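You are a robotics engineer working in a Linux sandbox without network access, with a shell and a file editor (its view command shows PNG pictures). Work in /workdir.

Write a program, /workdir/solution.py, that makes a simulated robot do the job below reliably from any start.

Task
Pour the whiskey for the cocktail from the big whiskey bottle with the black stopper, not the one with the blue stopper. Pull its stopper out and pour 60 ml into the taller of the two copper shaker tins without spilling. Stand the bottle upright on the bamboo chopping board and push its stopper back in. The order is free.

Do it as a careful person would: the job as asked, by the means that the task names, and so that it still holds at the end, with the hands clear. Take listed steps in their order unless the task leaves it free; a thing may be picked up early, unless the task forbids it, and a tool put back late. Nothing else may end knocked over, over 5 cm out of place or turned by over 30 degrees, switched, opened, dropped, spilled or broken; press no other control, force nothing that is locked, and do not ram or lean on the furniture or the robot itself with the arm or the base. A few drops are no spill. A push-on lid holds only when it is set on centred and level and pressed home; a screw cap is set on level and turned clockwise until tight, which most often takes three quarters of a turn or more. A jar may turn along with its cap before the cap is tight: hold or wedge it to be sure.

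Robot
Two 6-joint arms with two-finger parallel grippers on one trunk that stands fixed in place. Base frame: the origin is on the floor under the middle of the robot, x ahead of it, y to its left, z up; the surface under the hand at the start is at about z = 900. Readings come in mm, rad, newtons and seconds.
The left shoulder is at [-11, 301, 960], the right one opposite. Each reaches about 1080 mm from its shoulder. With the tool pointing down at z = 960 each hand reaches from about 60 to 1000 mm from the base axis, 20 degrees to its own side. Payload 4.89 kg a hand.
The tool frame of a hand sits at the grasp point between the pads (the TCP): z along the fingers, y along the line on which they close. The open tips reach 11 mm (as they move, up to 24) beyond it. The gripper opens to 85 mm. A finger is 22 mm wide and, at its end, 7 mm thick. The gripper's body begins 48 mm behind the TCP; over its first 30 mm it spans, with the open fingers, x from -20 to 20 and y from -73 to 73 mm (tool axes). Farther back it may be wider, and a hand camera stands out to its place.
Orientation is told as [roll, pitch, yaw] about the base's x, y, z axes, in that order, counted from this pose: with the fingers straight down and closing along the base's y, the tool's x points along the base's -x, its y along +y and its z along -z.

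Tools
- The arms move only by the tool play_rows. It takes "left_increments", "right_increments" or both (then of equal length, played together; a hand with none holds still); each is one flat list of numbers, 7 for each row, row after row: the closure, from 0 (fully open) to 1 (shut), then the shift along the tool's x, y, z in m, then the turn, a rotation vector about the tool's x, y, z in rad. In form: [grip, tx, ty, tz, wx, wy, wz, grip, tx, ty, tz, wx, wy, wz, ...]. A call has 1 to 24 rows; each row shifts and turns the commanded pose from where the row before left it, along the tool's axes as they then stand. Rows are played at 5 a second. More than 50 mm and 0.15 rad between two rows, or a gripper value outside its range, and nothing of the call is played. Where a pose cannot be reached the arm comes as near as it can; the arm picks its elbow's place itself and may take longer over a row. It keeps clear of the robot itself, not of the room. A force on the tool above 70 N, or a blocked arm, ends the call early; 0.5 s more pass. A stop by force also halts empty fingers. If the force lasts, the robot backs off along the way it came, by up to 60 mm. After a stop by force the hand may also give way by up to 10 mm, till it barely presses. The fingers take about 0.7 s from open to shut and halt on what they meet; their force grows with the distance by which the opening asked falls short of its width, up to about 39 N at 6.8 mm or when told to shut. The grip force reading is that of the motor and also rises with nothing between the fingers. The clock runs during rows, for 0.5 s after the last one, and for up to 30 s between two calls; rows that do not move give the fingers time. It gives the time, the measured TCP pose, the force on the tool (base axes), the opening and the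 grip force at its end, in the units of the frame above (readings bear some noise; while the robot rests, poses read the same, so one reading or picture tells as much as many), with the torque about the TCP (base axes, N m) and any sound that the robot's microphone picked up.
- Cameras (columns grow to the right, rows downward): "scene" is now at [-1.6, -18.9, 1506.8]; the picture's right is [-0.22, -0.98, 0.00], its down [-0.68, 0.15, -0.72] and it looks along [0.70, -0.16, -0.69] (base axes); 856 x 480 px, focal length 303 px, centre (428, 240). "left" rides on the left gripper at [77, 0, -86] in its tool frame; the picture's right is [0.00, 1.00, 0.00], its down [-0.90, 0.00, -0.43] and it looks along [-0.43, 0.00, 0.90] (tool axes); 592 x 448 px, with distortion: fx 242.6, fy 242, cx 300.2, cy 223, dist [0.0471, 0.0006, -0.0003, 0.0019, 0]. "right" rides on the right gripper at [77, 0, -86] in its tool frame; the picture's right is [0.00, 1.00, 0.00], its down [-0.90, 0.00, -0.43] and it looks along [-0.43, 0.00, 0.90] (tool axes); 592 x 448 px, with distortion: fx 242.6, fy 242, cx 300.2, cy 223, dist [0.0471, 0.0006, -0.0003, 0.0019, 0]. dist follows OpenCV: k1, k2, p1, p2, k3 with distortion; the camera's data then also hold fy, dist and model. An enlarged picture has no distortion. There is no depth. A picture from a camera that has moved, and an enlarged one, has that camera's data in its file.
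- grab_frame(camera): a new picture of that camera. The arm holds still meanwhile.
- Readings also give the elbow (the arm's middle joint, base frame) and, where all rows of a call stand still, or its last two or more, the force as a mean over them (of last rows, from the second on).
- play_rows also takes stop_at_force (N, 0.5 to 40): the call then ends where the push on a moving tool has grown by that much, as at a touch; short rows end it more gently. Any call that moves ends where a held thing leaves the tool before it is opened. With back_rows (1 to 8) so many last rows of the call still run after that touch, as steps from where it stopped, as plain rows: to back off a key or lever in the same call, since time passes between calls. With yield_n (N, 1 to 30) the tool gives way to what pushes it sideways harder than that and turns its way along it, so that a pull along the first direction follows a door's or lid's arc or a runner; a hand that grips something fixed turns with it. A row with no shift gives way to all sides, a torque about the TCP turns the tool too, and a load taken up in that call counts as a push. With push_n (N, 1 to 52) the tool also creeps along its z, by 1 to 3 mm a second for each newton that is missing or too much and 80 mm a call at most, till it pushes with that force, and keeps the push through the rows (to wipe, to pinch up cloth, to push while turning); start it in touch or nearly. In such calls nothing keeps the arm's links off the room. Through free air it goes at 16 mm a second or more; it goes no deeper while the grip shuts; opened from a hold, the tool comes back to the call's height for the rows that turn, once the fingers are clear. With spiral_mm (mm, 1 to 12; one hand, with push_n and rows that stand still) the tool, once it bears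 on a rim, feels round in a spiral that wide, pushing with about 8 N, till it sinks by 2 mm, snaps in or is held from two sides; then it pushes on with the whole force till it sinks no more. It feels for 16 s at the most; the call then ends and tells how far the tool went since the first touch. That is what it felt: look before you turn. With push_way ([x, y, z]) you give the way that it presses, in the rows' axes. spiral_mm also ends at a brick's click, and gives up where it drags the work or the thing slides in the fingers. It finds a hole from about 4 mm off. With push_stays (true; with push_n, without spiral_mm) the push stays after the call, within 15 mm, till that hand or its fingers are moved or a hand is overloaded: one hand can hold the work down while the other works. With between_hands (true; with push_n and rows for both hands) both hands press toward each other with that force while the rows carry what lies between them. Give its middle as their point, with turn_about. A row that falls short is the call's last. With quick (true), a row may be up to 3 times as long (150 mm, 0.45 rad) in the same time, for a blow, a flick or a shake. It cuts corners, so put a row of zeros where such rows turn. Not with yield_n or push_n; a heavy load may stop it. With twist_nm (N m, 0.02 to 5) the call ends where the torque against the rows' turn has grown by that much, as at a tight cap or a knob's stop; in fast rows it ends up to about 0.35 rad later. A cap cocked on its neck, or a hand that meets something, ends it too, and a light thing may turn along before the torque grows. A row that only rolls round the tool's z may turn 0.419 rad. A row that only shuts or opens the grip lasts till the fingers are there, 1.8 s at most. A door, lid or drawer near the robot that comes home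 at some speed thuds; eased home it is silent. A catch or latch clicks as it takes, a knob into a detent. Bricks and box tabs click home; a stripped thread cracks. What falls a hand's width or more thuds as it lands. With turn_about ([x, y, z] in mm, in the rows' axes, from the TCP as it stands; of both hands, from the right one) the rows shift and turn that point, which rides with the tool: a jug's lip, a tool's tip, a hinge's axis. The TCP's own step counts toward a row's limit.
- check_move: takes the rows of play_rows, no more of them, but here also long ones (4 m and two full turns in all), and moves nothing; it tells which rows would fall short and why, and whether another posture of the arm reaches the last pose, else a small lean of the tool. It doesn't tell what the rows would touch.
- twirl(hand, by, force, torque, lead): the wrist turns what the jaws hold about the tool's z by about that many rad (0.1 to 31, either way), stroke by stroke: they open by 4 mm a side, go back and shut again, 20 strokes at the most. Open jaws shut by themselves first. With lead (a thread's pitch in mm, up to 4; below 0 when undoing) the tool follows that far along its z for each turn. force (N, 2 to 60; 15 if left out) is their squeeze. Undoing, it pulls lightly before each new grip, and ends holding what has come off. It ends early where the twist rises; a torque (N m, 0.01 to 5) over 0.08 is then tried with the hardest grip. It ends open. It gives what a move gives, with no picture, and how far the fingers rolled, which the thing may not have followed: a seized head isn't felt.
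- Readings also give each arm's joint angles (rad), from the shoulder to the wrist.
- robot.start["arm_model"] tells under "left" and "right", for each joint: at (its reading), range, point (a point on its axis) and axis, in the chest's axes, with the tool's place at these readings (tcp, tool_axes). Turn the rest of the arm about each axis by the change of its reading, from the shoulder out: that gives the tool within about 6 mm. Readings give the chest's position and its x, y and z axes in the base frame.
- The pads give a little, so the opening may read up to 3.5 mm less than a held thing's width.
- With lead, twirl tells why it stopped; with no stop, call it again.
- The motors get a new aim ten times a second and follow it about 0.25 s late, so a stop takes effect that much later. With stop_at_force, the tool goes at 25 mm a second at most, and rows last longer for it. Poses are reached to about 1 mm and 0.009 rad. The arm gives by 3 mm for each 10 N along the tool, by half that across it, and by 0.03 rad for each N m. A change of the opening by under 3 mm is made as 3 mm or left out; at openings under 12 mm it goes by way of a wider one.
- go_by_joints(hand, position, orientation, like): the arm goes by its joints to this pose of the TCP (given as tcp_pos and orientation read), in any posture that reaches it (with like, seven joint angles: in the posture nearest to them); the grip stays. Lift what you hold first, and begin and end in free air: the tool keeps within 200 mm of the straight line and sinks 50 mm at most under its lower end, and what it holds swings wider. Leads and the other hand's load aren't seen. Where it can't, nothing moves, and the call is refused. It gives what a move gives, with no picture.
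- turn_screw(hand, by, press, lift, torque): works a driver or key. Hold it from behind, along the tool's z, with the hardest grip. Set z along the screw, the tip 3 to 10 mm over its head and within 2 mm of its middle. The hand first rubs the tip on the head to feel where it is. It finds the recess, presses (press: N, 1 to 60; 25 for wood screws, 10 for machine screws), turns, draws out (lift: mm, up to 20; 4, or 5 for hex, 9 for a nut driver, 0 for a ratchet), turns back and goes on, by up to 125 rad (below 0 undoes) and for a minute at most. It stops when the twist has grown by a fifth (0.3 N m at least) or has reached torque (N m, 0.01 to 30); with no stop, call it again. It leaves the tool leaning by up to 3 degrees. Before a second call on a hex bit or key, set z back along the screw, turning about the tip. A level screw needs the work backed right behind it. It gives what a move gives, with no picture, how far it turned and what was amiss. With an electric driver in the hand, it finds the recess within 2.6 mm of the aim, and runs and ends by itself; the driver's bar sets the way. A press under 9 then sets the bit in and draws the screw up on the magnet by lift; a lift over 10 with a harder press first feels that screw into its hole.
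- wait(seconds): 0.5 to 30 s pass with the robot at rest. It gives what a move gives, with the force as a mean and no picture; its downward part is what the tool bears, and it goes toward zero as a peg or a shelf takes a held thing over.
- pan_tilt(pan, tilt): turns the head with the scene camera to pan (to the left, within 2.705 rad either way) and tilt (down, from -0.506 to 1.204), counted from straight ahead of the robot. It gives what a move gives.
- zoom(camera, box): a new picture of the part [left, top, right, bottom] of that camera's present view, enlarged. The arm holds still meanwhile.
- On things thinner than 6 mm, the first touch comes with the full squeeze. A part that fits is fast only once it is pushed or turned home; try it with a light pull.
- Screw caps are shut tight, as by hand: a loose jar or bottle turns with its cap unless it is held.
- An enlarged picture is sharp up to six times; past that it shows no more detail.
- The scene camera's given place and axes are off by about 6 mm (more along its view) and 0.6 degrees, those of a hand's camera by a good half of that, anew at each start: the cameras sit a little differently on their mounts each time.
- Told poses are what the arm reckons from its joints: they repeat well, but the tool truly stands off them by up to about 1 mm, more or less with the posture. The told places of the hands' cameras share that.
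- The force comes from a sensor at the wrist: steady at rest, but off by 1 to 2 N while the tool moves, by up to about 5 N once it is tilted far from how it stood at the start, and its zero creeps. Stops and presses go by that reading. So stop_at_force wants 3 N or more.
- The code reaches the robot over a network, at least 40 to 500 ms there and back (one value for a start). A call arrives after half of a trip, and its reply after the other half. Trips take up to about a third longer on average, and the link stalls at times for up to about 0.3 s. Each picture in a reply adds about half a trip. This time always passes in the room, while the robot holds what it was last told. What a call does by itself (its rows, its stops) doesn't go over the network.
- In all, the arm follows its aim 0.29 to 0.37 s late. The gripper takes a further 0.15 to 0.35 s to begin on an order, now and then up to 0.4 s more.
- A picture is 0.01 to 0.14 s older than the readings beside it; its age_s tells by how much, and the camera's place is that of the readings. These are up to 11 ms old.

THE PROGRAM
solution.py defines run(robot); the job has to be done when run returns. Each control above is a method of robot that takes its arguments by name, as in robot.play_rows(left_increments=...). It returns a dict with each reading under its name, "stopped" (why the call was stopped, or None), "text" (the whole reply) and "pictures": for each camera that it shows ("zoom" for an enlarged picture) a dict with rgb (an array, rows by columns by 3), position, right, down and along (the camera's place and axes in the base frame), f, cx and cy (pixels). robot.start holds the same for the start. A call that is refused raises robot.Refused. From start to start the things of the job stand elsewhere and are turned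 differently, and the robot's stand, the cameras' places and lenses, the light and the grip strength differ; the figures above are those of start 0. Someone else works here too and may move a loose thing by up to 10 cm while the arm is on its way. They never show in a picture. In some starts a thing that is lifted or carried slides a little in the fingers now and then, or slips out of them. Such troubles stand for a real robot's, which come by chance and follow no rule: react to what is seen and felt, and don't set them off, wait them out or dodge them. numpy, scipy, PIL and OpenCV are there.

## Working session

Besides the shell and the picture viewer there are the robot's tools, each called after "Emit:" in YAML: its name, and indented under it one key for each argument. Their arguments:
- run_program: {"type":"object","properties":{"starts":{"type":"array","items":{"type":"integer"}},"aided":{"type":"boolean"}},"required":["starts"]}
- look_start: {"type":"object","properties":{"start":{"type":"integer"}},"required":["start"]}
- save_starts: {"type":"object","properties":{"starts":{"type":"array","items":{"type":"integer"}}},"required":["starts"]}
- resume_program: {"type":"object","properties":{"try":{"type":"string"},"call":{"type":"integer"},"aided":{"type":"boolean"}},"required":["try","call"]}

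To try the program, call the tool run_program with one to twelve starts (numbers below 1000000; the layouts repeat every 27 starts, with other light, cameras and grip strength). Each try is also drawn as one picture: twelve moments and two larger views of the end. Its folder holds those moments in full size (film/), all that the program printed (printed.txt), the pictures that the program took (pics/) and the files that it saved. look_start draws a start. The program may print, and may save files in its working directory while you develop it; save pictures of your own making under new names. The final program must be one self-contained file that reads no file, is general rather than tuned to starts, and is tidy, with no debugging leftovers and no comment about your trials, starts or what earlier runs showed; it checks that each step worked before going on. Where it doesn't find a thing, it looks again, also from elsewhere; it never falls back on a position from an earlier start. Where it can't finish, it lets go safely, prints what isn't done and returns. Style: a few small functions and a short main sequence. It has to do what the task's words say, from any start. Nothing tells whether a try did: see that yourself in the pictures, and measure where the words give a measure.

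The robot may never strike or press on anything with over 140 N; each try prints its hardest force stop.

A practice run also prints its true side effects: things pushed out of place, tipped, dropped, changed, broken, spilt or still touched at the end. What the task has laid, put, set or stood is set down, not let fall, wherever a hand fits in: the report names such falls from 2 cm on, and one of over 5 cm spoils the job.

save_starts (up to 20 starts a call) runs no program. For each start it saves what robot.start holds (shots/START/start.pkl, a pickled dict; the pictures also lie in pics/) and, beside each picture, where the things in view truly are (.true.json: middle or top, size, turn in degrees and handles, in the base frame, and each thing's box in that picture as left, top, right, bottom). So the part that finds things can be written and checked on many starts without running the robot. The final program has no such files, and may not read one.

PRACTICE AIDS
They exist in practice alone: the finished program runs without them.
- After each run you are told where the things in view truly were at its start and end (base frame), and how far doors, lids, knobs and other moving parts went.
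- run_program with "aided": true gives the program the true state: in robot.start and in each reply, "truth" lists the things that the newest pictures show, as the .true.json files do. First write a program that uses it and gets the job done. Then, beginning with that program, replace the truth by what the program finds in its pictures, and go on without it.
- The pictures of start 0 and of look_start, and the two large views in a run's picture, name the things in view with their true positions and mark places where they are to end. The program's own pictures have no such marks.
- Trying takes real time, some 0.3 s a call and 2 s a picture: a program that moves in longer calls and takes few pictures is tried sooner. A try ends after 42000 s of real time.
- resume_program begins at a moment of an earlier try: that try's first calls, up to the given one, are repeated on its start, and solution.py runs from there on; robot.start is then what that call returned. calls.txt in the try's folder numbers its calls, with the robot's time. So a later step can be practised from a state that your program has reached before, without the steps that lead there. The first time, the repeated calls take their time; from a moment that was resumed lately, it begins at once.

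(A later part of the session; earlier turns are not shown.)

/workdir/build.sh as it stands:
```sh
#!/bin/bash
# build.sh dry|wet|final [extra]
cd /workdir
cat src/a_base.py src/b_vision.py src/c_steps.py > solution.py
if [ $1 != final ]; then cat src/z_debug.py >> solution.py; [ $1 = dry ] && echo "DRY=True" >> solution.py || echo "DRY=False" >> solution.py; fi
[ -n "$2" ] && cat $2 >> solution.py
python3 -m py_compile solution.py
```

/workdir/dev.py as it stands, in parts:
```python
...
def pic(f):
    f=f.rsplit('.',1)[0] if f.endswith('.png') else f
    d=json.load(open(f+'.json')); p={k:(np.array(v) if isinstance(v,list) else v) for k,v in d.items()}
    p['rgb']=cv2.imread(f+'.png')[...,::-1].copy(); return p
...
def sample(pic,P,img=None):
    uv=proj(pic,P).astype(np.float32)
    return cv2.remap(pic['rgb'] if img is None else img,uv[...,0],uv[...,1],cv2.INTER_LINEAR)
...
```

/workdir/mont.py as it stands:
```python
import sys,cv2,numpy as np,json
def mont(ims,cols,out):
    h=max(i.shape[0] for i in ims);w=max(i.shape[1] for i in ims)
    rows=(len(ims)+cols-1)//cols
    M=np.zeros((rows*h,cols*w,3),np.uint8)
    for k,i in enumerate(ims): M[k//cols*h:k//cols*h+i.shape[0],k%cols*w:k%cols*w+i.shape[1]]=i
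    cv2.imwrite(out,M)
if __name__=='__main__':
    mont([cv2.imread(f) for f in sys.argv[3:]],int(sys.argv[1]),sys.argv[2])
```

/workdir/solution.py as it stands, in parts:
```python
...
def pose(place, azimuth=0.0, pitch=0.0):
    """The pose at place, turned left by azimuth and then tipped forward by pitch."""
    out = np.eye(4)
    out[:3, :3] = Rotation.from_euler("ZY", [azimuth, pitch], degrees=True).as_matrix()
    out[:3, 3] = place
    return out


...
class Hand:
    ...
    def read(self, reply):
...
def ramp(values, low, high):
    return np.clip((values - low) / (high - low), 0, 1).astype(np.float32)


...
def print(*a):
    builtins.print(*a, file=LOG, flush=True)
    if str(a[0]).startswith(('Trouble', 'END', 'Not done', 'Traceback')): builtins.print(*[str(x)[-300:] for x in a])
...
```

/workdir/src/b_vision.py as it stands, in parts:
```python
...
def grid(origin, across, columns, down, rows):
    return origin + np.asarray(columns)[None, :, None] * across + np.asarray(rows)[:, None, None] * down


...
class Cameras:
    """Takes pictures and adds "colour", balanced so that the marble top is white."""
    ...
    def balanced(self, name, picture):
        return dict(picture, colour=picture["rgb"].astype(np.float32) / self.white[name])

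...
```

Emit:
run_program:
  starts: [44,71,98,77,60,67,51,52,53,54,55,56]
  aided: true

```text
start 44: the program ran to its end; ended at 224 s after 139 calls; force stops 0; side effects: none; picture: runs/021_start44/film.png
truly, at the start (base frame, mm): rye whiskey bottle middle [939.0, -155.0, 1029.0], turned 131.0 degrees; large copper shaker tin middle [490.0, -234.0, 988.0], turned 159.0 degrees; chopping board top [578.0, 142.0, 918.0], turned 88.0 degrees; bitters cap middle [620.0, -146.0, 1062.0], turned 112.0 degrees; half-lifted orange peel middle [618.0, 163.0, 968.0], turned 90.0 degrees; part-peeled orange middle [591.0, 187.0, 955.0], turned 90.0 degrees; bitters bottle middle [620.0, -146.0, 984.0], turned 112.0 degrees; torn orange end middle [532.0, -67.0, 917.0], turned 90.0 degrees
truly, at the end (base frame, mm): rye whiskey bottle middle [486.0, 67.0, 1047.0], turned 120.0 degrees; large copper shaker tin middle [490.0, -234.0, 988.0], turned 159.0 degrees; chopping board top [578.0, 142.0, 918.0], turned 88.0 degrees; cork stopper middle [486.0, 67.0, 1176.0], turned 120.0 degrees; part-peeled orange middle [591.0, 187.0, 955.0], turned 90.0 degrees; half-lifted orange peel middle [618.0, 163.0, 968.0], turned 90.0 degrees; bamboo chopping board middle [578.0, 142.0, 909.0], turned 88.0 degrees; orange peel middle [651.0, 151.0, 923.0]; torn orange end middle [532.0, -67.0, 917.0], turned 90.0 degrees; bitters cap middle [620.0, -146.0, 1062.0], turned 112.0 degrees; bitters bottle middle [620.0, -146.0, 984.0], turned 112.0 degrees; small copper shaker tin middle [475.0, -565.0, 964.0], turned 90.0 degrees; tall copper jigger middle [600.0, -515.0, 961.0], turned 90.0 degrees; black muddler middle [590.0, -625.0, 1004.0],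 turned 90.0 degrees
truly, parts that move: syrup pump slides from 0 (shut) to 13 (open) mm: -0 at the start, -0 to -0 on the way, -0 at the end
END poured -0.5 heard snap ([486.0, 67.0, 1176.0], 0)

start 71: the program ran to its end; ended at 208 s after 118 calls; force stops 0; side effects: none; picture: runs/021_start71/film.png
truly, at the start (base frame, mm): rye whiskey bottle middle [939.0, -155.0, 1029.0], turned 131.0 degrees; large copper shaker tin middle [490.0, -234.0, 988.0], turned 159.0 degrees; chopping board top [578.0, 142.0, 918.0], turned 88.0 degrees; bitters cap middle [620.0, -146.0, 1062.0], turned 112.0 degrees; half-lifted orange peel middle [618.0, 163.0, 968.0], turned 90.0 degrees; part-peeled orange middle [591.0, 187.0, 955.0], turned 90.0 degrees; bitters bottle middle [620.0, -146.0, 984.0], turned 112.0 degrees; torn orange end middle [532.0, -67.0, 917.0], turned 90.0 degrees
truly, at the end (base frame, mm): rye whiskey bottle middle [492.0, 68.0, 1047.0], turned 120.0 degrees; large copper shaker tin middle [490.0, -234.0, 988.0], turned 159.0 degrees; chopping board top [578.0, 142.0, 918.0], turned 88.0 degrees; cork stopper middle [492.0, 68.0, 1176.0], turned 120.0 degrees; part-peeled orange middle [591.0, 187.0, 955.0], turned 90.0 degrees; half-lifted orange peel middle [618.0, 163.0, 968.0], turned 90.0 degrees; bamboo chopping board middle [578.0, 142.0, 909.0], turned 88.0 degrees; orange peel middle [651.0, 151.0, 923.0]; torn orange end middle [532.0, -67.0, 917.0], turned 90.0 degrees; bitters cap middle [620.0, -146.0, 1062.0], turned 112.0 degrees; bitters bottle middle [620.0, -146.0, 984.0], turned 112.0 degrees; small copper shaker tin middle [475.0, -565.0, 964.0], turned 90.0 degrees; tall copper jigger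 middle [600.0, -515.0, 961.0], turned 90.0 degrees; black muddler middle [590.0, -625.0, 1004.0], turned 90.0 degrees
truly, parts that move: syrup pump slides from 0 (shut) to 13 (open) mm: -0 at the start, -0 to -0 on the way, -0 at the end
END poured -0.9 heard snap ([492.0, 68.0, 1176.0], 0)

start 98: the program ran to its end; ended at 233 s after 134 calls; force stops 0; side effects: none; picture: runs/021_start98/film.png
truly, at the start (base frame, mm): rye whiskey bottle middle [939.0, -155.0, 1029.0], turned 131.0 degrees; large copper shaker tin middle [490.0, -234.0, 988.0], turned 159.0 degrees; chopping board top [578.0, 142.0, 918.0], turned 88.0 degrees; bitters cap middle [620.0, -146.0, 1062.0], turned 112.0 degrees; part-peeled orange middle [591.0, 187.0, 955.0], turned 90.0 degrees; half-lifted orange peel middle [618.0, 163.0, 968.0], turned 90.0 degrees; bamboo chopping board middle [578.0, 142.0, 909.0], turned 88.0 degrees; torn orange end middle [532.0, -67.0, 917.0], turned 90.0 degrees; bitters bottle middle [620.0, -146.0, 984.0], turned 112.0 degrees
truly, at the end (base frame, mm): rye whiskey bottle middle [480.0, 75.0, 1047.0], turned 120.0 degrees; large copper shaker tin middle [490.0, -234.0, 988.0], turned 159.0 degrees; chopping board top [578.0, 142.0, 918.0], turned 88.0 degrees; cork stopper middle [480.0, 75.0, 1176.0], turned 111.0 degrees; part-peeled orange middle [591.0, 187.0, 955.0], turned 90.0 degrees; half-lifted orange peel middle [618.0, 163.0, 968.0], turned 90.0 degrees; bamboo chopping board middle [578.0, 142.0, 909.0], turned 88.0 degrees; orange peel middle [651.0, 151.0, 923.0]; torn orange end middle [532.0, -67.0, 917.0], turned 90.0 degrees; bitters cap middle [620.0, -146.0, 1062.0], turned 112.0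 degrees; bitters bottle middle [620.0, -146.0, 984.0], turned 112.0 degrees; small copper shaker tin middle [475.0, -565.0, 964.0], turned 90.0 degrees; tall copper jigger middle [600.0, -515.0, 961.0], turned 90.0 degrees; black muddler middle [590.0, -625.0, 1004.0], turned 90.0 degrees
truly, parts that move: syrup pump slides from 0 (shut) to 13 (open) mm: -0 at the start, -0 to -0 on the way, -0 at the end
END poured 0.4 heard snap ([480.0, 75.0, 1176.0], 0)

start 77: the program ran to its end; ended at 239 s after 121 calls; force stops 0; side effects: none; picture: runs/021_start77/film.png
truly, at the start (base frame, mm): rye whiskey bottle middle [863.0, -157.0, 1029.0], turned -87.0 degrees; large copper shaker tin middle [422.0, -253.0, 988.0], turned -78.0 degrees; chopping board top [528.0, 142.0, 918.0], turned 88.0 degrees; bitters cap middle [570.0, -146.0, 1062.0], turned 112.0 degrees; cork stopper middle [754.0, -209.0, 1158.0], turned 142.0 degrees; bitters bottle middle [570.0, -146.0, 984.0], turned 112.0 degrees; gilt glass mug middle [586.0, -344.0, 946.0], turned 18.0 degrees; torn orange end middle [482.0, -67.0, 917.0], turned 90.0 degrees; half-lifted orange peel middle [568.0, 163.0, 968.0], turned 90.0 degrees; gilt rocks glass middle [435.0, -450.0, 946.0], turned 110.0 degrees; part-peeled orange middle [541.0, 187.0, 955.0], turned 90.0 degrees; bamboo chopping board middle [528.0, 142.0, 909.0], turned 88.0 degrees
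truly, at the end (base frame, mm): rye whiskey bottle middle [483.0, 48.0, 1047.0], turned -60.0 degrees; large copper shaker tin middle [422.0, -253.0, 988.0], turned -78.0 degrees; cork stopper middle [483.0, 48.0, 1176.0], turned -61.0 degrees; part-peeled orange middle [541.0, 187.0, 955.0], turned 90.0 degrees; half-lifted orange peel middle [568.0, 163.0, 968.0], turned 90.0 degrees; bamboo chopping board middle [528.0, 142.0, 909.0], turned 88.0 degrees; orange peel middle [601.0, 151.0, 923.0]; torn orange end middle [482.0, -67.0, 917.0], turned 90.0 degrees; bitters cap middle [570.0, -146.0, 1062.0], turned 112.0 degrees; bitters bottle middle [570.0, -146.0, 984.0], turned 112.0 degrees; tall copper jigger middle [550.0, -515.0, 961.0], turned 90.0 degrees; black muddler middle [540.0, -625.0, 1004.0], turned 90.0 degrees; small copper shaker tin middle [425.0, -565.0, 964.0], turned 90.0 degrees; cork stopper middle [754.0, -209.0, 1158.0], turned 142.0 degrees
truly, parts that move: syrup pump slides from 0 (shut) to 13 (open) mm: -0 at the start, -0 to -0 on the way, -0 at the end
END poured -1.2 heard snap ([483.0, 48.0, 1176.0], 0)

start 60: the program ran to its end; ended at 217 s after 122 calls; force stops 0; side effects: none; picture: runs/021_start60/film.png
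truly, at the start (base frame, mm): rye whiskey bottle middle [884.0, -3.0, 1029.0], turned -32.0 degrees; large copper shaker tin middle [477.0, -166.0, 988.0], turned -29.0 degrees; chopping board top [578.0, 142.0, 918.0], turned 88.0 degrees; bitters cap middle [620.0, -146.0, 1062.0], turned 112.0 degrees; part-peeled orange middle [591.0, 187.0, 955.0], turned 90.0 degrees; half-lifted orange peel middle [618.0, 163.0, 968.0], turned 90.0 degrees; bamboo chopping board middle [578.0, 142.0, 909.0], turned 88.0 degrees; bitters bottle middle [620.0, -146.0, 984.0], turned 112.0 degrees
truly, at the end (base frame, mm): rye whiskey bottle middle [490.0, 52.0, 1047.0], turned -60.0 degrees; large copper shaker tin middle [477.0, -166.0, 988.0], turned -29.0 degrees; chopping board top [578.0, 142.0, 918.0], turned 88.0 degrees; cork stopper middle [490.0, 52.0, 1176.0], turned -60.0 degrees; part-peeled orange middle [591.0, 187.0, 955.0], turned 90.0 degrees; half-lifted orange peel middle [618.0, 163.0, 968.0], turned 90.0 degrees; bamboo chopping board middle [578.0, 142.0, 909.0], turned 88.0 degrees; orange peel middle [651.0, 151.0, 923.0]; bitters cap middle [620.0, -146.0, 1062.0], turned 112.0 degrees; bitters bottle middle [620.0, -146.0, 984.0], turned 112.0 degrees; small copper shaker tin middle [475.0, -565.0, 964.0], turned 90.0 degrees; tall copper jigger middle [600.0, -515.0, 961.0], turned 90.0 degrees; black muddler middle [590.0, -625.0, 1004.0], turned 90.0 degrees
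truly, parts that move: syrup pump slides from 0 (shut) to 13 (open) mm: -0 at the start, -0 to -0 on the way, -0 at the end
END poured -1.7 heard snap ([490.0, 52.0, 1176.0], 0)

start 67: the program ran to its end; ended at 303 s after 196 calls; force stops 0; side effects: none; picture: runs/021_start67/film.png
truly, at the start (base frame, mm): rye whiskey bottle middle [840.0, -114.0, 1029.0], turned 85.0 degrees; large copper shaker tin middle [450.0, -285.0, 988.0], turned -125.0 degrees; chopping board top [578.0, 93.0, 918.0], turned 88.0 degrees; bitters cap middle [620.0, -195.0, 1062.0], turned 112.0 degrees; part-peeled orange middle [591.0, 138.0, 955.0], turned 90.0 degrees; half-lifted orange peel middle [618.0, 113.0, 968.0], turned 90.0 degrees
truly, at the end (base frame, mm): rye whiskey bottle middle [482.0, 13.0, 1047.0], turned 114.0 degrees; large copper shaker tin middle [450.0, -285.0, 988.0], turned -125.0 degrees; chopping board top [578.0, 93.0, 918.0], turned 88.0 degrees; cork stopper middle [482.0, 13.0, 1176.0], turned 119.0 degrees; part-peeled orange middle [591.0, 138.0, 955.0], turned 90.0 degrees; half-lifted orange peel middle [618.0, 113.0, 968.0], turned 90.0 degrees; bamboo chopping board middle [578.0, 93.0, 909.0], turned 88.0 degrees; orange peel middle [651.0, 102.0, 923.0]; torn orange end middle [532.0, -117.0, 917.0], turned 90.0 degrees; bitters cap middle [620.0, -195.0, 1062.0], turned 112.0 degrees; bitters bottle middle [620.0, -195.0, 984.0], turned 112.0 degrees; small copper shaker tin middle [475.0, -615.0, 964.0], turned 90.0 degrees; tall copper jigger middle [600.0, -565.0, 961.0], turned 90.0 degrees
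truly, parts that move: syrup pump slides from 0 (shut) to 13 (open) mm: -0 at the start, -0 to -0 on the way, -0 at the end
Trouble: the fingers missed the neck
Trouble: the fingers missed the neck
Trouble: the fingers missed the neck
END poured 0.3 heard snap ([482.0, 13.0, 1176.0], 0)

start 51: the program ran to its end; ended at 243 s after 123 calls; force stops 0; side effects: none; picture: runs/021_start51/film.png
truly, at the start (base frame, mm): rye whiskey bottle middle [821.0, 12.0, 1029.0], turned 77.0 degrees; large copper shaker tin middle [456.0, -153.0, 988.0], turned 88.0 degrees; chopping board top [578.0, 193.0, 918.0], turned 88.0 degrees; part-peeled orange middle [591.0, 238.0, 955.0], turned 90.0 degrees; bitters cap middle [620.0, -95.0, 1062.0], turned 112.0 degrees; half-lifted orange peel middle [618.0, 213.0, 968.0], turned 90.0 degrees; bamboo chopping board middle [578.0, 193.0, 909.0], turned 88.0 degrees; orange peel middle [651.0, 202.0, 923.0]
truly, at the end (base frame, mm): rye whiskey bottle middle [484.0, 110.0, 1047.0], turned 106.0 degrees; large copper shaker tin middle [456.0, -153.0, 988.0], turned 88.0 degrees; chopping board top [578.0, 193.0, 918.0], turned 88.0 degrees; cork stopper middle [484.0, 110.0, 1176.0], turned 113.0 degrees; part-peeled orange middle [591.0, 237.0, 955.0], turned 90.0 degrees; half-lifted orange peel middle [618.0, 213.0, 968.0], turned 90.0 degrees; bamboo chopping board middle [578.0, 193.0, 909.0], turned 88.0 degrees; orange peel middle [651.0, 202.0, 923.0]; torn orange end middle [532.0, -17.0, 917.0], turned 90.0 degrees; bitters cap middle [620.0, -95.0, 1062.0], turned 112.0 degrees; bitters bottle middle [620.0, -95.0, 984.0], turned 112.0 degrees; small copper shaker tin middle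 [475.0, -515.0, 964.0], turned 90.0 degrees; black muddler middle [590.0, -575.0, 1004.0], turned 90.0 degrees; tall copper jigger middle [600.0, -465.0, 961.0], turned 90.0 degrees
END poured 0.5 heard snap ([484.0, 110.0, 1176.0], 0)

start 52: the program ran to its end; ended at 216 s after 118 calls; force stops 0; side effects: none; picture: runs/021_start52/film.png
truly, at the start (base frame, mm): rye whiskey bottle middle [781.0, -44.0, 1029.0], turned 23.0 degrees; large copper shaker tin middle [439.0, -159.0, 988.0], turned 1.0 degrees; chopping board top [528.0, 142.0, 918.0], turned 88.0 degrees; bitters cap middle [570.0, -146.0, 1062.0], turned 112.0 degrees; bitters bottle middle [570.0, -146.0, 984.0], turned 112.0 degrees; part-peeled orange middle [541.0, 187.0, 955.0], turned 90.0 degrees; half-lifted orange peel middle [568.0, 163.0, 968.0], turned 90.0 degrees; torn orange end middle [482.0, -67.0, 917.0], turned 90.0 degrees
truly, at the end (base frame, mm): rye whiskey bottle middle [497.0, 63.0, 1047.0], turned -30.0 degrees; large copper shaker tin middle [439.0, -159.0, 988.0], turned 1.0 degrees; cork stopper middle [497.0, 63.0, 1176.0], turned -30.0 degrees; part-peeled orange middle [541.0, 187.0, 955.0], turned 90.0 degrees; half-lifted orange peel middle [568.0, 163.0, 968.0], turned 90.0 degrees; bamboo chopping board middle [528.0, 142.0, 909.0], turned 88.0 degrees; orange peel middle [601.0, 152.0, 923.0]; torn orange end middle [482.0, -67.0, 917.0], turned 90.0 degrees; bitters cap middle [570.0, -146.0, 1062.0], turned 112.0 degrees; bitters bottle middle [570.0, -146.0, 984.0], turned 112.0 degrees; tall copper jigger middle [550.0, -515.0, 961.0], turned 90.0 degrees; black muddler middle [540.0, -625.0, 1004.0], turned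 90.0 degrees; small copper shaker tin middle [425.0, -565.0, 964.0], turned 90.0 degrees; cork stopper middle [754.0, -209.0, 1158.0], turned 142.0 degrees
truly, parts that move: syrup pump slides from 0 (shut) to 13 (open) mm: -0 at the start, -0 to -0 on the way, -0 at the end
END poured -0.8 heard snap ([497.0, 63.0, 1176.0], 0)

start 53: the program ran to its end; ended at 289 s after 172 calls; force stops 0; side effects: none; picture: runs/021_start53/film.png
truly, at the start (base frame, mm): rye whiskey bottle middle [846.0, -81.0, 1029.0], turned 160.0 degrees; large copper shaker tin middle [500.0, -239.0, 988.0], turned 157.0 degrees; chopping board top [578.0, 92.0, 918.0], turned 88.0 degrees; bitters cap middle [620.0, -196.0, 1062.0], turned 112.0 degrees; bitters bottle middle [620.0, -196.0, 984.0], turned 112.0 degrees; torn orange end middle [532.0, -117.0, 917.0], turned 90.0 degrees; cork stopper middle [804.0, -259.0, 1158.0], turned 142.0 degrees; gilt glass mug middle [636.0, -394.0, 946.0], turned 18.0 degrees; part-peeled orange middle [591.0, 137.0, 955.0], turned 90.0 degrees
truly, at the end (base frame, mm): rye whiskey bottle middle [479.0, 12.0, 1047.0], turned 120.0 degrees; large copper shaker tin middle [500.0, -239.0, 988.0], turned 157.0 degrees; chopping board top [578.0, 92.0, 918.0], turned 88.0 degrees; cork stopper middle [479.0, 12.0, 1176.0], turned 121.0 degrees; part-peeled orange middle [591.0, 137.0, 955.0], turned 90.0 degrees; half-lifted orange peel middle [618.0, 113.0, 968.0], turned 90.0 degrees; bamboo chopping board middle [578.0, 92.0, 909.0], turned 88.0 degrees; orange peel middle [651.0, 102.0, 923.0]; bitters cap middle [620.0, -196.0, 1062.0], turned 112.0 degrees; bitters bottle middle [620.0, -196.0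, 984.0], turned 112.0 degrees; small copper shaker tin middle [475.0, -615.0, 964.0], turned 90.0 degrees; tall copper jigger middle [600.0, -565.0, 961.0], turned 90.0 degrees
truly, parts that move: syrup pump slides from 0 (shut) to 13 (open) mm: -0 at the start, -0 to -0 on the way, -0 at the end
Trouble: the bottle's neck is not to be seen
END poured -1.7 heard snap ([479.0, 12.0, 1176.0], 0)

start 54: the program ran to its end; ended at 221 s after 113 calls; force stops 0; side effects: none; picture: runs/021_start54/film.png
truly, at the start (base frame, mm): rye whiskey bottle middle [650.0, -189.0, 1029.0], turned 129.0 degrees; large copper shaker tin middle [451.0, -299.0, 988.0], turned 178.0 degrees; chopping board top [528.0, 93.0, 918.0], turned 88.0 degrees; cork stopper middle [650.0, -189.0, 1158.0], turned 129.0 degrees; bitters cap middle [570.0, -195.0, 1062.0], turned 112.0 degrees; half-lifted orange peel middle [568.0, 113.0, 968.0], turned 90.0 degrees; part-peeled orange middle [541.0, 137.0, 955.0], turned 90.0 degrees
truly, at the end (base frame, mm): rye whiskey bottle middle [486.0, 3.0, 1047.0], turned 119.0 degrees; large copper shaker tin middle [451.0, -299.0, 988.0], turned 178.0 degrees; cork stopper middle [486.0, 3.0, 1176.0], turned 119.0 degrees; part-peeled orange middle [541.0, 138.0, 955.0], turned 90.0 degrees; half-lifted orange peel middle [568.0, 113.0, 968.0], turned 90.0 degrees; bamboo chopping board middle [528.0, 93.0, 909.0], turned 88.0 degrees; orange peel middle [601.0, 102.0, 923.0]; torn orange end middle [482.0, -117.0, 917.0], turned 90.0 degrees; bitters cap middle [570.0, -195.0, 1062.0], turned 112.0 degrees; bitters bottle middle [570.0, -195.0, 984.0], turned 112.0 degrees; cork stopper middle [754.0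, -258.0, 1158.0], turned 142.0 degrees; tall copper jigger middle [550.0, -565.0, 961.0], turned 90.0 degrees; small copper shaker tin middle [425.0, -615.0, 964.0], turned 90.0 degrees; black muddler middle [540.0, -675.0, 1004.0], turned 90.0 degrees
truly, parts that move: syrup pump slides from 0 (shut) to 13 (open) mm: -0 at the start, -0 to -0 on the way, -0 at the end
END poured -0.1 heard snap ([486.0, 3.0, 1176.0], 0)

start 55: the program ran to its end; ended at 230 s after 117 calls; force stops 0; side effects: none; picture: runs/021_start55/film.png
truly, at the start (base frame, mm): rye whiskey bottle middle [650.0, -139.0, 1029.0], turned 129.0 degrees; large copper shaker tin middle [449.0, -244.0, 988.0], turned -171.0 degrees; chopping board top [528.0, 142.0, 918.0], turned 88.0 degrees; cork stopper middle [650.0, -139.0, 1158.0], turned 129.0 degrees; bitters cap middle [570.0, -146.0, 1062.0], turned 112.0 degrees; half-lifted orange peel middle [568.0, 163.0, 968.0], turned 90.0 degrees; part-peeled orange middle [541.0, 187.0, 955.0], turned 90.0 degrees
truly, at the end (base frame, mm): rye whiskey bottle middle [484.0, 46.0, 1047.0], turned 120.0 degrees; large copper shaker tin middle [449.0, -244.0, 988.0], turned -171.0 degrees; cork stopper middle [484.0, 46.0, 1176.0], turned 119.0 degrees; part-peeled orange middle [541.0, 187.0, 955.0], turned 90.0 degrees; half-lifted orange peel middle [568.0, 163.0, 968.0], turned 90.0 degrees; bamboo chopping board middle [528.0, 142.0, 909.0], turned 88.0 degrees; orange peel middle [601.0, 152.0, 923.0]; torn orange end middle [482.0, -67.0, 917.0], turned 90.0 degrees; bitters cap middle [570.0, -146.0, 1062.0], turned 112.0 degrees; bitters bottle middle [570.0, -146.0, 984.0], turned 112.0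 degrees; tall copper jigger middle [550.0, -515.0, 961.0], turned 90.0 degrees; black muddler middle [540.0, -625.0, 1004.0], turned 90.0 degrees; small copper shaker tin middle [425.0, -565.0, 964.0], turned 90.0 degrees; cork stopper middle [754.0, -209.0, 1158.0], turned 142.0 degrees
truly, parts that move: syrup pump slides from 0 (shut) to 13 (open) mm: -0 at the start, -0 to -0 on the way, -0 at the end
END poured 1.0 heard snap ([484.0, 46.0, 1176.0], 0)

start 56: the program ran to its end; ended at 267 s after 128 calls; force stops 0; side effects: none; picture: runs/021_start56/film.png
truly, at the start (base frame, mm): rye whiskey bottle middle [820.0, -132.0, 1029.0], turned -134.0 degrees; large copper shaker tin middle [465.0, -229.0, 988.0], turned -172.0 degrees; chopping board top [578.0, 92.0, 918.0], turned 88.0 degrees; bitters cap middle [620.0, -196.0, 1062.0], turned 112.0 degrees; part-peeled orange middle [591.0, 137.0, 955.0], turned 90.0 degrees; bitters bottle middle [620.0, -196.0, 984.0], turned 112.0 degrees; half-lifted orange peel middle [618.0, 113.0, 968.0], turned 90.0 degrees; torn orange end middle [532.0, -117.0, 917.0], turned 90.0 degrees; bamboo chopping board middle [578.0, 92.0, 909.0], turned 88.0 degrees; cork stopper middle [804.0, -259.0, 1158.0], turned 142.0 degrees; gilt rocks glass middle [485.0, -500.0, 946.0], turned 110.0 degrees; gilt glass mug middle [636.0, -394.0, 946.0], turned 18.0 degrees
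truly, at the end (base frame, mm): rye whiskey bottle middle [487.0, 6.0, 1047.0], turned -95.0 degrees; large copper shaker tin middle [465.0, -229.0, 988.0], turned -172.0 degrees; chopping board top [578.0, 92.0, 918.0], turned 88.0 degrees; cork stopper middle [487.0, 6.0, 1176.0], turned -96.0 degrees; part-peeled orange middle [591.0, 137.0, 955.0], turned 90.0 degrees; half-lifted orange peel middle [618.0, 113.0, 968.0], turned 90.0 degrees; bamboo chopping board middle [578.0, 92.0, 909.0], turned 88.0 degrees; orange peel middle [651.0, 101.0, 923.0]; torn orange end middle [532.0, -117.0, 917.0], turned 90.0 degrees; bitters cap middle [620.0, -196.0, 1062.0], turned 112.0 degrees; bitters bottle middle [620.0, -196.0, 984.0], turned 112.0 degrees; small copper shaker tin middle [475.0, -615.0, 964.0], turned 90.0 degrees; tall copper jigger middle [600.0, -565.0, 961.0], turned 90.0 degrees
truly, parts that move: syrup pump slides from 0 (shut) to 13 (open) mm: -0 at the start, -0 to -0 on the way, -0 at the end
END poured 0.0 heard snap ([487.0, 6.0, 1176.0], 0)
```

```bash
cd /workdir && head -36 runs/021_start67/log.txt | cut -c1-200; echo; grep -n -B8 -A10 Trouble runs/021_start53/log.txt | cut -c1-200; ls runs/021_start53/pics | grep png | tr '\n' ' '; echo; ls runs/021_start67/pics | grep png | head -14 | tr '\n' ' '
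```

```text
survey #1-5 t=7.0 ('err', array([15.,  7.]), [array([ 820., -254.,  900.]), array([ 620., -188.,  900.])])
plan_neck_grip #6-7 t=8.8 (-45, 30)
sight_bottle #8-10 t=13.1 (18.6, 'err', array([ 11.1, -11.1]), ([840.0, -114.0, 1029.0], 85.0, 0))
plan_neck_grip #10-11 t=13.1 (-45, 30)
sight_bottle #12-14 t=14.8 (0.5, 'err', array([ 10.8, -10.8]), ([840.0, -114.0, 1029.0], 85.0, 0))
sight_bottle #15-17 t=16.9 (0.7, 'err', array([ 10. , -10.8]), ([840.0, -114.0, 1029.0], 85.0, 0))
   #19 t=21.3 play_rows {'stop_at_force': 6} left [848.5, -123.0, 1133.5] F [-1.3, 2.6, -0.1] gap 70.4 {}
   shut left 32.5 [-1.5  2.7  0.2]
Trouble: the fingers missed the neck
survey #24-29 t=38.0 ('err', array([15.,  7.]), [array([ 820., -254.,  900.]), array([ 620., -188.,  900.])])
plan_neck_grip #30-31 t=39.9 (-45, 30)
sight_bottle #32-34 t=44.2 (18.6, 'err', array([ 10.9, -11.2]), ([840.0, -114.0, 1029.0], 85.0, 0))
plan_neck_grip #34-35 t=44.2 (-45, 30)
sight_bottle #36-38 t=45.8 (0.4, 'err', array([ 10.7, -10.8]), ([840.0, -114.0, 1029.0], 85.0, 0))
sight_bottle #39-41 t=48.0 (0.6, 'err', array([ 10.1, -10.6]), ([840.0, -114.0, 1029.0], 85.0, 0))
   #43 t=52.4 play_rows {'stop_at_force': 6} left [847.9, -123.4, 1133.8] F [-1.0, 2.5, 0.1] gap 70.4 {}
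   shut left 32.8 [-0.5  3.5  0. ]
Trouble: the fingers missed the neck
survey #48-53 t=67.5 ('err', array([15.,  7.]), [array([ 820., -254.,  900.]), array([ 620., -188.,  900.])])
plan_neck_grip #54-55 t=69.6 (-45, 30)
sight_bottle #56-58 t=74.0 (19.1, 'err', array([ 11.2, -11.7]), ([840.0, -114.0, 1029.0], 85.0, 0))
plan_neck_grip #58-59 t=74.0 (-45, 30)
sight_bottle #60-62 t=75.5 (1.1, 'err', array([ 10.6, -10.8]), ([840.0, -114.0, 1029.0], 85.0, 0))
sight_bottle #63-65 t=77.7 (0.7, 'err', array([  9.9, -10.9]), ([840.0, -114.0, 1029.0], 85.0, 0))
   #67 t=82.1 play_rows {'stop_at_force': 6} left [847.3, -124.7, 1133.9] F [-0.9, 2.7, 0.0] gap 70.4 {}
   shut left 32.8 [-0.3  3.4  0.1]
Trouble: the fingers missed the neck
survey #72-77 t=97.8 ('err', array([15.,  7.]), [array([ 820., -254.,  900.]), array([ 620., -188.,  900.])])
plan_neck_grip #78-79 t=99.7 (-45, 30)
sight_bottle #80-82 t=104.1 (19.9, 'err', array([ 11.6, -12.6]), ([840.0, -114.0, 1029.0], 85.0, 0))
plan_neck_grip #82-83 t=104.1 (-45, 30)
sight_bottle #84-86 t=105.7 (0.2, 'err', array([ 11.6, -12.3]), ([840.0, -114.0, 1029.0], 85.0, 0))
sight_bottle #87-89 t=107.9 (2.9, 'err', array([  9.5, -10.4]), ([840.0, -114.0, 1029.0], 85.0, 0))
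   #91 t=112.3 play_rows {'stop_at_force': 6} left [846.0, -124.7, 1134.2] F [-1.4, 2.7, 0.0] gap 70.0 {}
   shut left 32.0 [-0.3  3.8  0.4]
   #98 t=121.8 in left [ 41.7   1.1 -97.2] tilt 1 yaw 85.0 gap 32.0

36-tip #78 start 84.0 beyond 4.34 poured 0.0
37-      outline [-45.7  62.5] 108.2
38-view_error #85-85 t=136.6 [ 0.  -8.1  5.2]
39-read_ullage #80-85 t=136.6 ('ullage', 112.94, 'ml', -1.7, 'hold', array([ 9.8, -0.3, 35.9]), 'true', array([ 9.3, -0.1, 30.7]))
40-   #88 t=146.8 play_rows {'stop_at_force': 5} left [477.7, 31.4, 1046.4] F [1.8, 4.6, -13.2] gap 56.9 {}
41-   #89 t=150.6 play_rows {'stop_at_force': 5} left [477.0, 31.1, 1022.8] F [1.8, 4.6, -10.9] gap 56.9 {'stopped': 'stopped in row 16 touch'}
42-set_down #85-93 t=157.0 
43-sight_bottle #94-96 t=160.5 (8.1, 'err', array([-2.5, -6.9]), ([486.0, 14.0, 1047.0], 120.0, 0))
44:Trouble: the bottle's neck is not to be seen
45-survey #101-105 t=176.1 ('err', array([14.,  8.]), [array([ 800., -248.,  900.]), array([ 610., -182.,  900.])])
46-plan_neck_grip #106-107 t=177.9 (-45, 30)
47-sight_bottle #108-110 t=181.6 (25.0, 'err', array([ 6.2, -7.6]), ([486.0, 14.0, 1047.0], 120.0, 0))
48-plan_neck_grip #110-111 t=181.6 (-45, 30)
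49-sight_bottle #112-114 t=183.3 (0.9, 'err', array([ 7. , -7.8]), ([486.0, 14.0, 1047.0], 120.0, 0))
50-sight_bottle #115-117 t=185.4 (2.2, 'err', array([ 6.3, -5.7]), ([486.0, 14.0, 1047.0], 120.0, 0))
51-   #119 t=190.0 play_rows {'stop_at_force': 6} left [491.1, 10.7, 1150.2] F [2.3, 4.4, -2.9] gap 70.6 {}
52-   shut left 28.4 [ 2.   3.9 -2.8]
53-   #125 t=198.3 in left [ 46.4  -0.2 -91.7] tilt 1 yaw 120.0 gap 28.4
54-      outline [-36.8  62.9] 99.7
000_left.png 000_right.png 000_scene.png 005_scene.png 006_zoom.png 011_left.png 012_zoom.png 015_left.png 016_zoom.png 019_left.png 020_zoom.png 031_scene.png 033_zoom.png 036_zoom.png 038_zoom.png 040_scene.png 054_left.png 055_zoom.png 058_left.png 059_zoom.png 073_right.png 075_right.png 080_scene.png 081_zoom.png 085_scene.png 087_zoom.png 089_right.png 093_scene.png 094_zoom.png 095_right.png 101_scene.png 103_zoom.png 116_left.png 117_zoom.png 119_left.png 126_scene.png 127_zoom.png 131_left.png 132_zoom.png 135_left.png 136_zoom.png 138_left.png 140_zoom.png 149_scene.png 151_zoom.png 153_zoom.png 155_zoom.png 158_scene.png 172_left.png 173_zoom.png 175_left.png 176_zoom.png 182_scene.png 184_zoom.png 201_left.png 202_zoom.png 
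000_left.png 000_right.png 000_scene.png 005_scene.png 006_zoom.png 011_left.png 012_zoom.png 015_left.png 016_zoom.png 018_left.png 019_zoom.png 034_scene.png 035_zoom.png 040_left.png 
```

```bash
cd /workdir && python3 mont.py 3 /tmp/m.png runs/021_start67/pics/{015_left,018_left,019_zoom}.png runs/021_start53/pics/{116_left,117_zoom,119_left}.png; cat runs/021_start67/pics/018_left.json; echo; cat runs/021_start67/pics/019_zoom.json
```

```text
{"position": [735.4, -8.0, 1140.1], "right": [0.7079, 0.7063, 0.0045], "down": [0.052, -0.0584, 0.997], "along": [0.7044, -0.7055, -0.0781], "f": 242.6, "cx": 300.2, "cy": 223.0, "fy": 242.0, "dist": [0.0471, 0.0006, -0.0003, 0.0019, 0], "model": "radial", "age_s": 0.112}
{"position": [735.3, -8.0, 1140.1], "right": [0.7078, 0.7064, 0.0045], "down": [0.0517, -0.0582, 0.997], "along": [0.7045, -0.7054, -0.0778], "f": 635.5, "cx": 302.3, "cy": 133.4, "age_s": 0.129}
```

View /tmp/m.png

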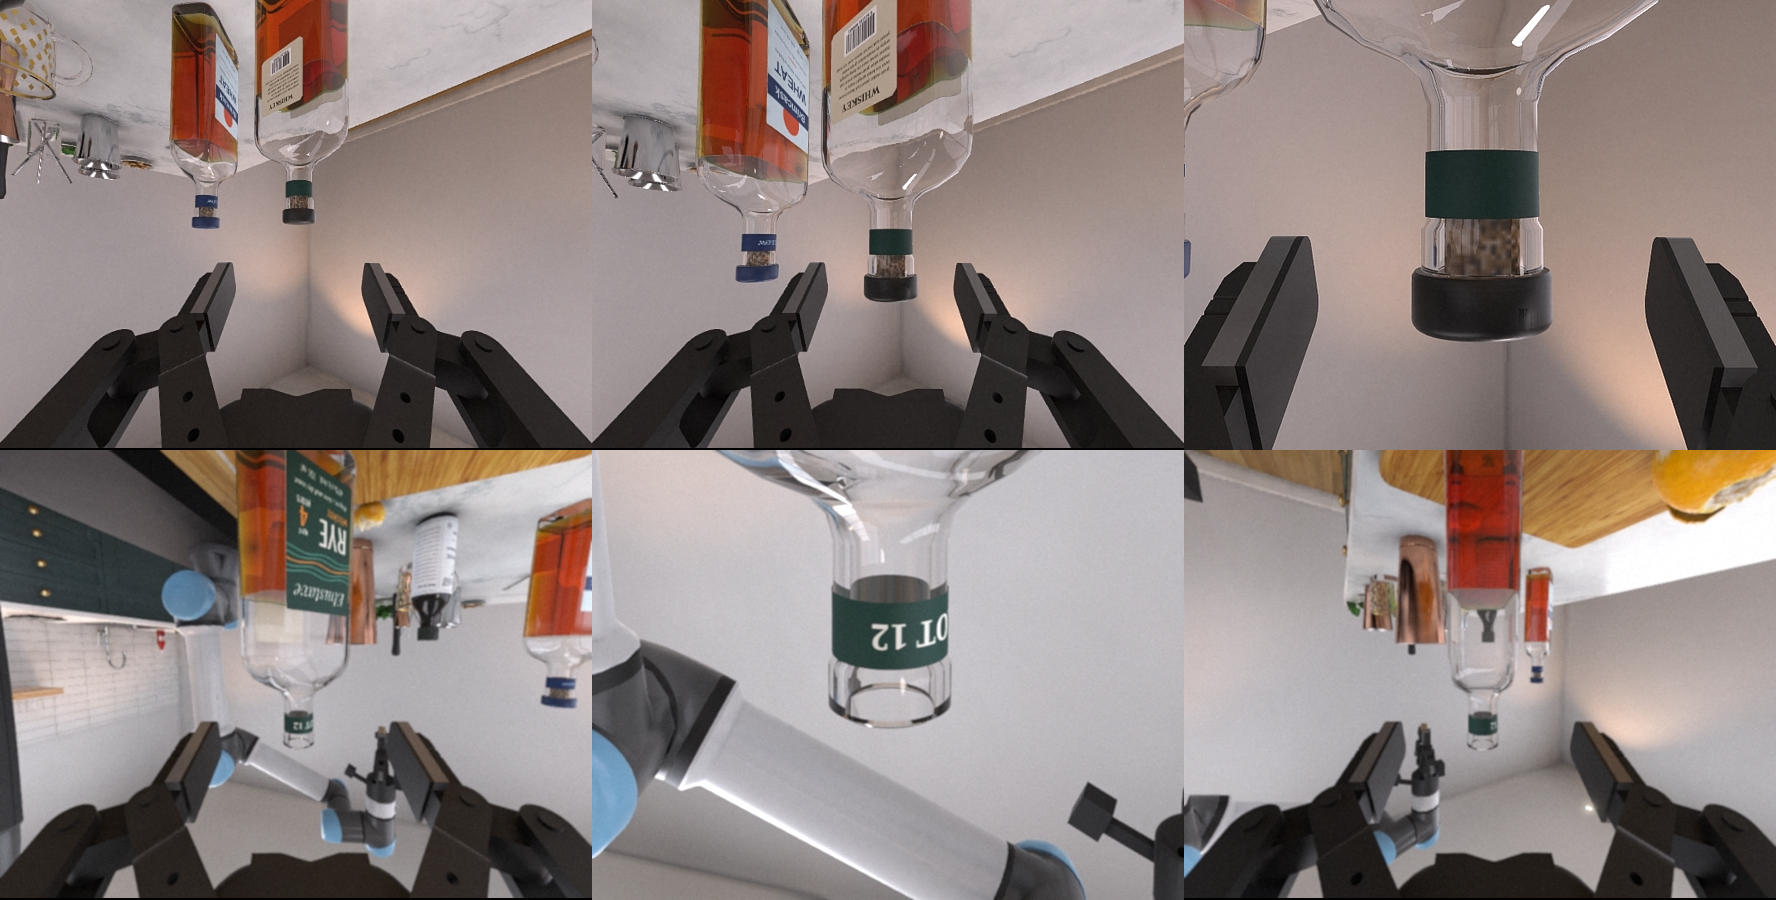

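```bash
cd /workdir && cat > t13.py <<'E'
from dev import *
import re, solution as S
def cams(d):
    class R: pass
    r=R(); r.start={'pictures':{n:pic(f'{d}/pics/000_{n}.png') for n in ('scene','left','right')}}
    return S.Cameras(r)
def hand_of(p):
    # camera axes in hand axes (x fingers, y closing, z = -tool x)
    Rc=np.array([[0,1,0],[-.43,0,.9],[.9,0,.43]],float); Rc/=np.linalg.norm(Rc,axis=1,keepdims=True)
    R=np.array([p['right'],p['down'],p['along']]).T@Rc
    H=np.eye(4); H[:3,:3]=R; H[:3,3]=p['position']-R@[-86,0,-77]; return H
if __name__=='__main__':
    ims=[]
    for d in sorted(glob.glob('runs/021_*'))+sorted(glob.glob('runs/018_*')):
        C=cams(d); p=C.balanced('left',pic(d+'/pics/000_left.png')); H=hand_of(p)
        c=S.sample(p,p['colour'],S.grid((H@[11,0,0,1])[:3],H[:3,1],np.arange(-70,70,.5),H[:3,2],np.arange(-35,25,.5)))
        ims.append((np.clip(c[...,::-1],0,1)*255).astype(np.uint8))
    mont(ims,4,'/tmp/m.png')
E
./build.sh final; python3 t13.py
```

```text
(no output)
```

View /tmp/m.png

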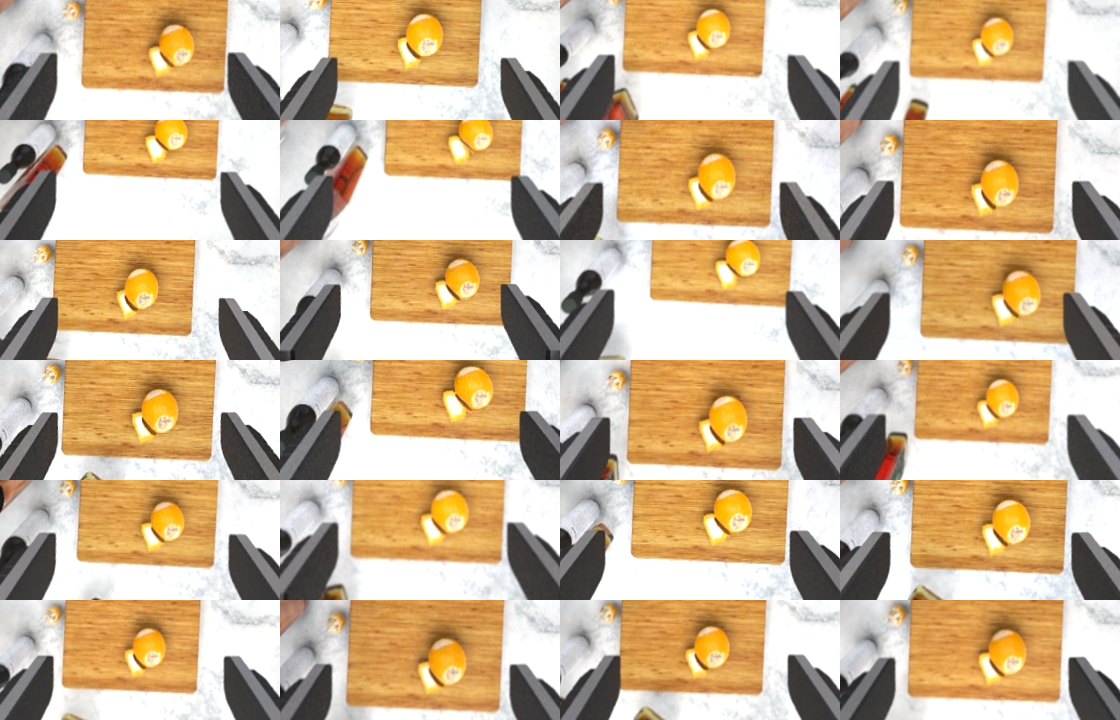

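```bash
cd /workdir && cat > t14.py <<'E'
from t13 import *
from solution import *
FINGER_OUTLINE=np.array([[0,0],[7,0],[24,20],[0,20]])
def fit_outline(solid, corners, size):
    shape = cv2.fillPoly(np.zeros(size, np.float32), [np.round(corners * 16).astype(np.int32)], 1, shift=4)
    edges = shape - cv2.GaussianBlur(shape, (0, 0), 4)
    _, fit, _, corner = cv2.minMaxLoc(cv2.matchTemplate(solid, edges, cv2.TM_CCORR))
    return fit / np.maximum(edges, 0).sum(), np.array(corner)
def eye_error(picture, hand):
    step, seen, fits = 0.2, [], []
    offsets = np.arange(-18, 30, step)
    for side in (-1, 1):
        tip = (hand @ [11, side * 42.5, -11, 1])[:3]
        plane = grid(tip, side * hand[:3, 1], offsets, hand[:3, 2], offsets)
        solid = ramp(sample(picture, picture["colour"], plane).max(-1), 0.85, 0.35)
        fit, corner = fit_outline(solid, FINGER_OUTLINE / step + 25, (100, 110))
        seen.append(plane[corner[1] + 25, corner[0] + 25]); fits.append(fit)
    eye = picture["position"]
    true = (hand @ [11, 0, -11, 1])[:3] - (np.mean(seen, axis=0) - eye) * 85 / np.linalg.norm(seen[1] - seen[0])
    return hand[:3, :3].T @ (true - eye), fits
rows=[]
for d in sorted(glob.glob('runs/02[1]_*')+glob.glob('runs/01[4589]_*')):
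    C=cams(d); p=C.balanced('left',pic(d+'/pics/000_left.png'))
    e,fits=eye_error(p,hand_of(p))
    L=open(d+'/log.txt').read().split('shut left')[0]
    az,pt=map(float,re.findall(r'plan_neck_grip.*\((-?\d+), (\d+)\)',L)[-1])
    err=np.array([*map(float,re.findall(r"sight_bottle.*'err', array\(\[\s*([-\d.]+)\s*,\s*([-\d.]+)",L)[-1]),0])
    a=pose([0,0,0],az)[:3,:3].T@err; c=pose([0,0,0],0,pt)[:3,:3]@e
    rows.append([*a[:2],*(a+c)[:2],*c,min(fits)])
    if min(fits)<.3 or abs(a+c)[:2].max()>4 or abs(a[0])>9: print(d,np.array(rows[-1]))
R=np.array(rows); print(len(R),'mean',R.mean(0),'sd',R.std(0),'min fit',np.sort(R[:,-1])[:8])
E
python3 t14.py
```

```text
runs/014_start14 [ 9.05  3.82  5.3   0.78 -3.75 -3.04 -3.73  0.42]
runs/014_start15 [-9.62 -4.98  4.37 -0.14 13.98  4.84  1.11  0.31]
runs/014_start19 [ 0.15 -0.97 10.27  2.12 10.12  3.09  5.33  0.27]
runs/014_start20 [-3.96 -0.49 -1.56  0.2   2.4   0.69  0.99  0.17]
runs/014_start21 [-4.03 -0.92  0.44  0.98  4.48  1.9  -1.8   0.26]
runs/014_start22 [12.02  0.    3.51 -0.65 -8.51 -0.65 -0.01  0.48]
runs/015_start1 [ 0.2   0.9   0.41 -0.08  0.21 -0.98 -3.88  0.28]
runs/015_start12 [ 9.33 -0.71  3.72 -0.08 -5.62  0.62 -2.14  0.53]
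runs/015_start25 [10.04  2.12  4.33 -0.3  -5.71 -2.42  0.19  0.42]
runs/018_start12 [ 9.4  -0.78  3.79 -0.15 -5.62  0.62 -2.14  0.53]
runs/018_start30 [-5.51  5.72 16.41  7.75 21.91  2.03  1.82  0.31]
runs/018_start38 [ 3.11  1.7   5.16  1.51  2.05 -0.19 -6.    0.44]
runs/018_start39 [ 7.57  2.33  4.45  0.41 -3.11 -1.92 -3.08  0.46]
runs/019_start44 [ 4.95  1.41  4.68  0.52 -0.27 -0.89 -1.83  0.45]
runs/019_start47 [ 1.15 -1.14  2.67  0.63  1.52  1.76 -1.35  0.29]
runs/019_start48 [-1.77 -0.64 15.91  4.03 17.68  4.67  1.38  0.25]
runs/021_start44 [ 4.64  1.05  4.85  0.16  0.21 -0.89 -1.84  0.45]
runs/021_start51 [10.82 -0.49  4.05  0.23 -6.77  0.73 -4.63  0.45]
runs/021_start54 [ 6.33 -1.49 20.35  4.27 14.02  5.76  4.84  0.33]
runs/021_start55 [-3.24  2.21 11.69  6.1  14.93  3.89 -4.01  0.3 ]
runs/021_start67 [14.71 -0.57  5.79  0.49 -8.92  1.05 -4.86  0.47]
54 mean [ 2.17  0.09  3.87  0.72  1.7   0.62 -1.8   0.39] sd [5.53 2.19 3.99 1.59 6.67 2.04 2.6  0.08] min fit [0.17 0.25 0.26 0.27 0.28 0.29 0.3  0.31]
```

```bash
cd /workdir && python3 - <<'E'
s=open('t14.py').read().split('rows=[]')[0]
s=s.replace("return hand[:3, :3].T @ (true - eye), fits","return hand[:3, :3].T @ (true - eye), fits, (seen[1]-seen[0])@hand[:3,2]").replace('[11, ','[TX, ').replace('FINGER_OUTLINE=','TX=8\nFINGER_OUTLINE=')
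s+='''
rows=[];B=[]
num=r"array\\(\\[\\s*([-\\d.]+)\\s*,\\s*([-\\d.]+)"
for d in sorted(glob.glob('runs/02[1]_*')+glob.glob('runs/01[4589]_*')):
    C=cams(d); p=C.balanced('left',pic(d+'/pics/000_left.png'))
    e,fits,dz=eye_error(p,hand_of(p))
    T=open(d+'/log.txt').read(); L=T.split('shut left')[0]
    az,pt=map(float,re.findall(r'plan_neck_grip.*\\((-?\\d+), (\\d+)\\)',L)[-1])
    err=np.array([*map(float,re.findall(r"sight_bottle.*'err', "+num,L)[-1]),0])
    a=pose([0,0,0],az)[:3,:3].T@err; c=pose([0,0,0],0,pt)[:3,:3]@e
    if min(fits)<.25 or abs(dz)>1.2: print('rej',d,(a+c)[:2],np.array(fits),round(dz,1)); continue
    rows.append([*a[:2],*(a+c)[:2],*c,min(fits),dz])
    if abs(a+c)[:2].max()>3: print(d,np.array(rows[-1]))
    if 'locate_bottle' not in T: continue
    L=T.split('locate_bottle')[0]; az=float(re.findall(r'choose_place.*\\]\\), (-?\\d+),',L)[-1]); R=pose([0,0,0],az)[:3,:3].T
    one=R@np.array([*map(float,re.findall(r"sight_bottle.*'err', "+num,L)[-1]),0])+pose([0,0,0],0,20)[:3,:3]@e
    two=R@np.array([*map(float,re.findall(r"locate_bottle.*'err', "+num,T)[0]),0])
    B.append([*one[:2],*two[:2]])
R=np.array(rows); print(len(R),'mean',R.mean(0),'sd',R.std(0)); B=np.array(B); print('one/two',B.mean(0),B.std(0),abs(B).max(0))
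'''
open('t14.py','w').write(s)
E
python3 t14.py
```

```text
rej runs/014_start15 [ 1.56 -0.15] [0.33 0.43] 9.6
rej runs/014_start18 [17.89  6.37] [0.31 0.5 ] 12.6
rej runs/014_start19 [7.21 2.04] [0.27 0.46] 7.2
rej runs/014_start20 [9.89 5.36] [0.18 0.42] -2.2
rej runs/015_start1 [16.44  5.95] [0.28 0.36] 5.4
rej runs/015_start18 [17.81  6.08] [0.31 0.5 ] 12.6
rej runs/015_start24 [-1.11  0.28] [0.38 0.36] -6.0
rej runs/018_start30 [13.64  7.74] [0.31 0.4 ] 3.4
rej runs/018_start35 [-2.86 -0.33] [0.37 0.45] -4.8
rej runs/019_start42 [ 0.09 -0.84] [0.33 0.5 ] 4.2
rej runs/019_start45 [-2.85 -0.33] [0.34 0.42] -6.8
rej runs/019_start46 [-2.05  1.11] [0.37 0.46] 1.2
rej runs/019_start47 [10.8   5.29] [0.32 0.47] -6.6
rej runs/019_start48 [13.23  4.01] [0.25 0.42] 4.0
rej runs/021_start54 [-1.34 -0.32] [0.3  0.51] -2.6
rej runs/021_start55 [8.98 6.06] [0.3  0.44] -7.4
runs/021_start67 [ 14.71  -0.57   3.29   0.52 -11.42   1.09  -3.42   0.48   0.21]
38 mean [ 3.84  0.22  0.58  0.3  -3.26  0.07 -0.82  0.44  0.07] sd [4.96 1.91 1.14 0.72 4.67 1.59 2.13 0.06 0.34]
one/two [0.55 0.4  0.43 2.66] [1.85 0.97 1.23 2.02] [5.59 2.68 3.11 6.66]
```

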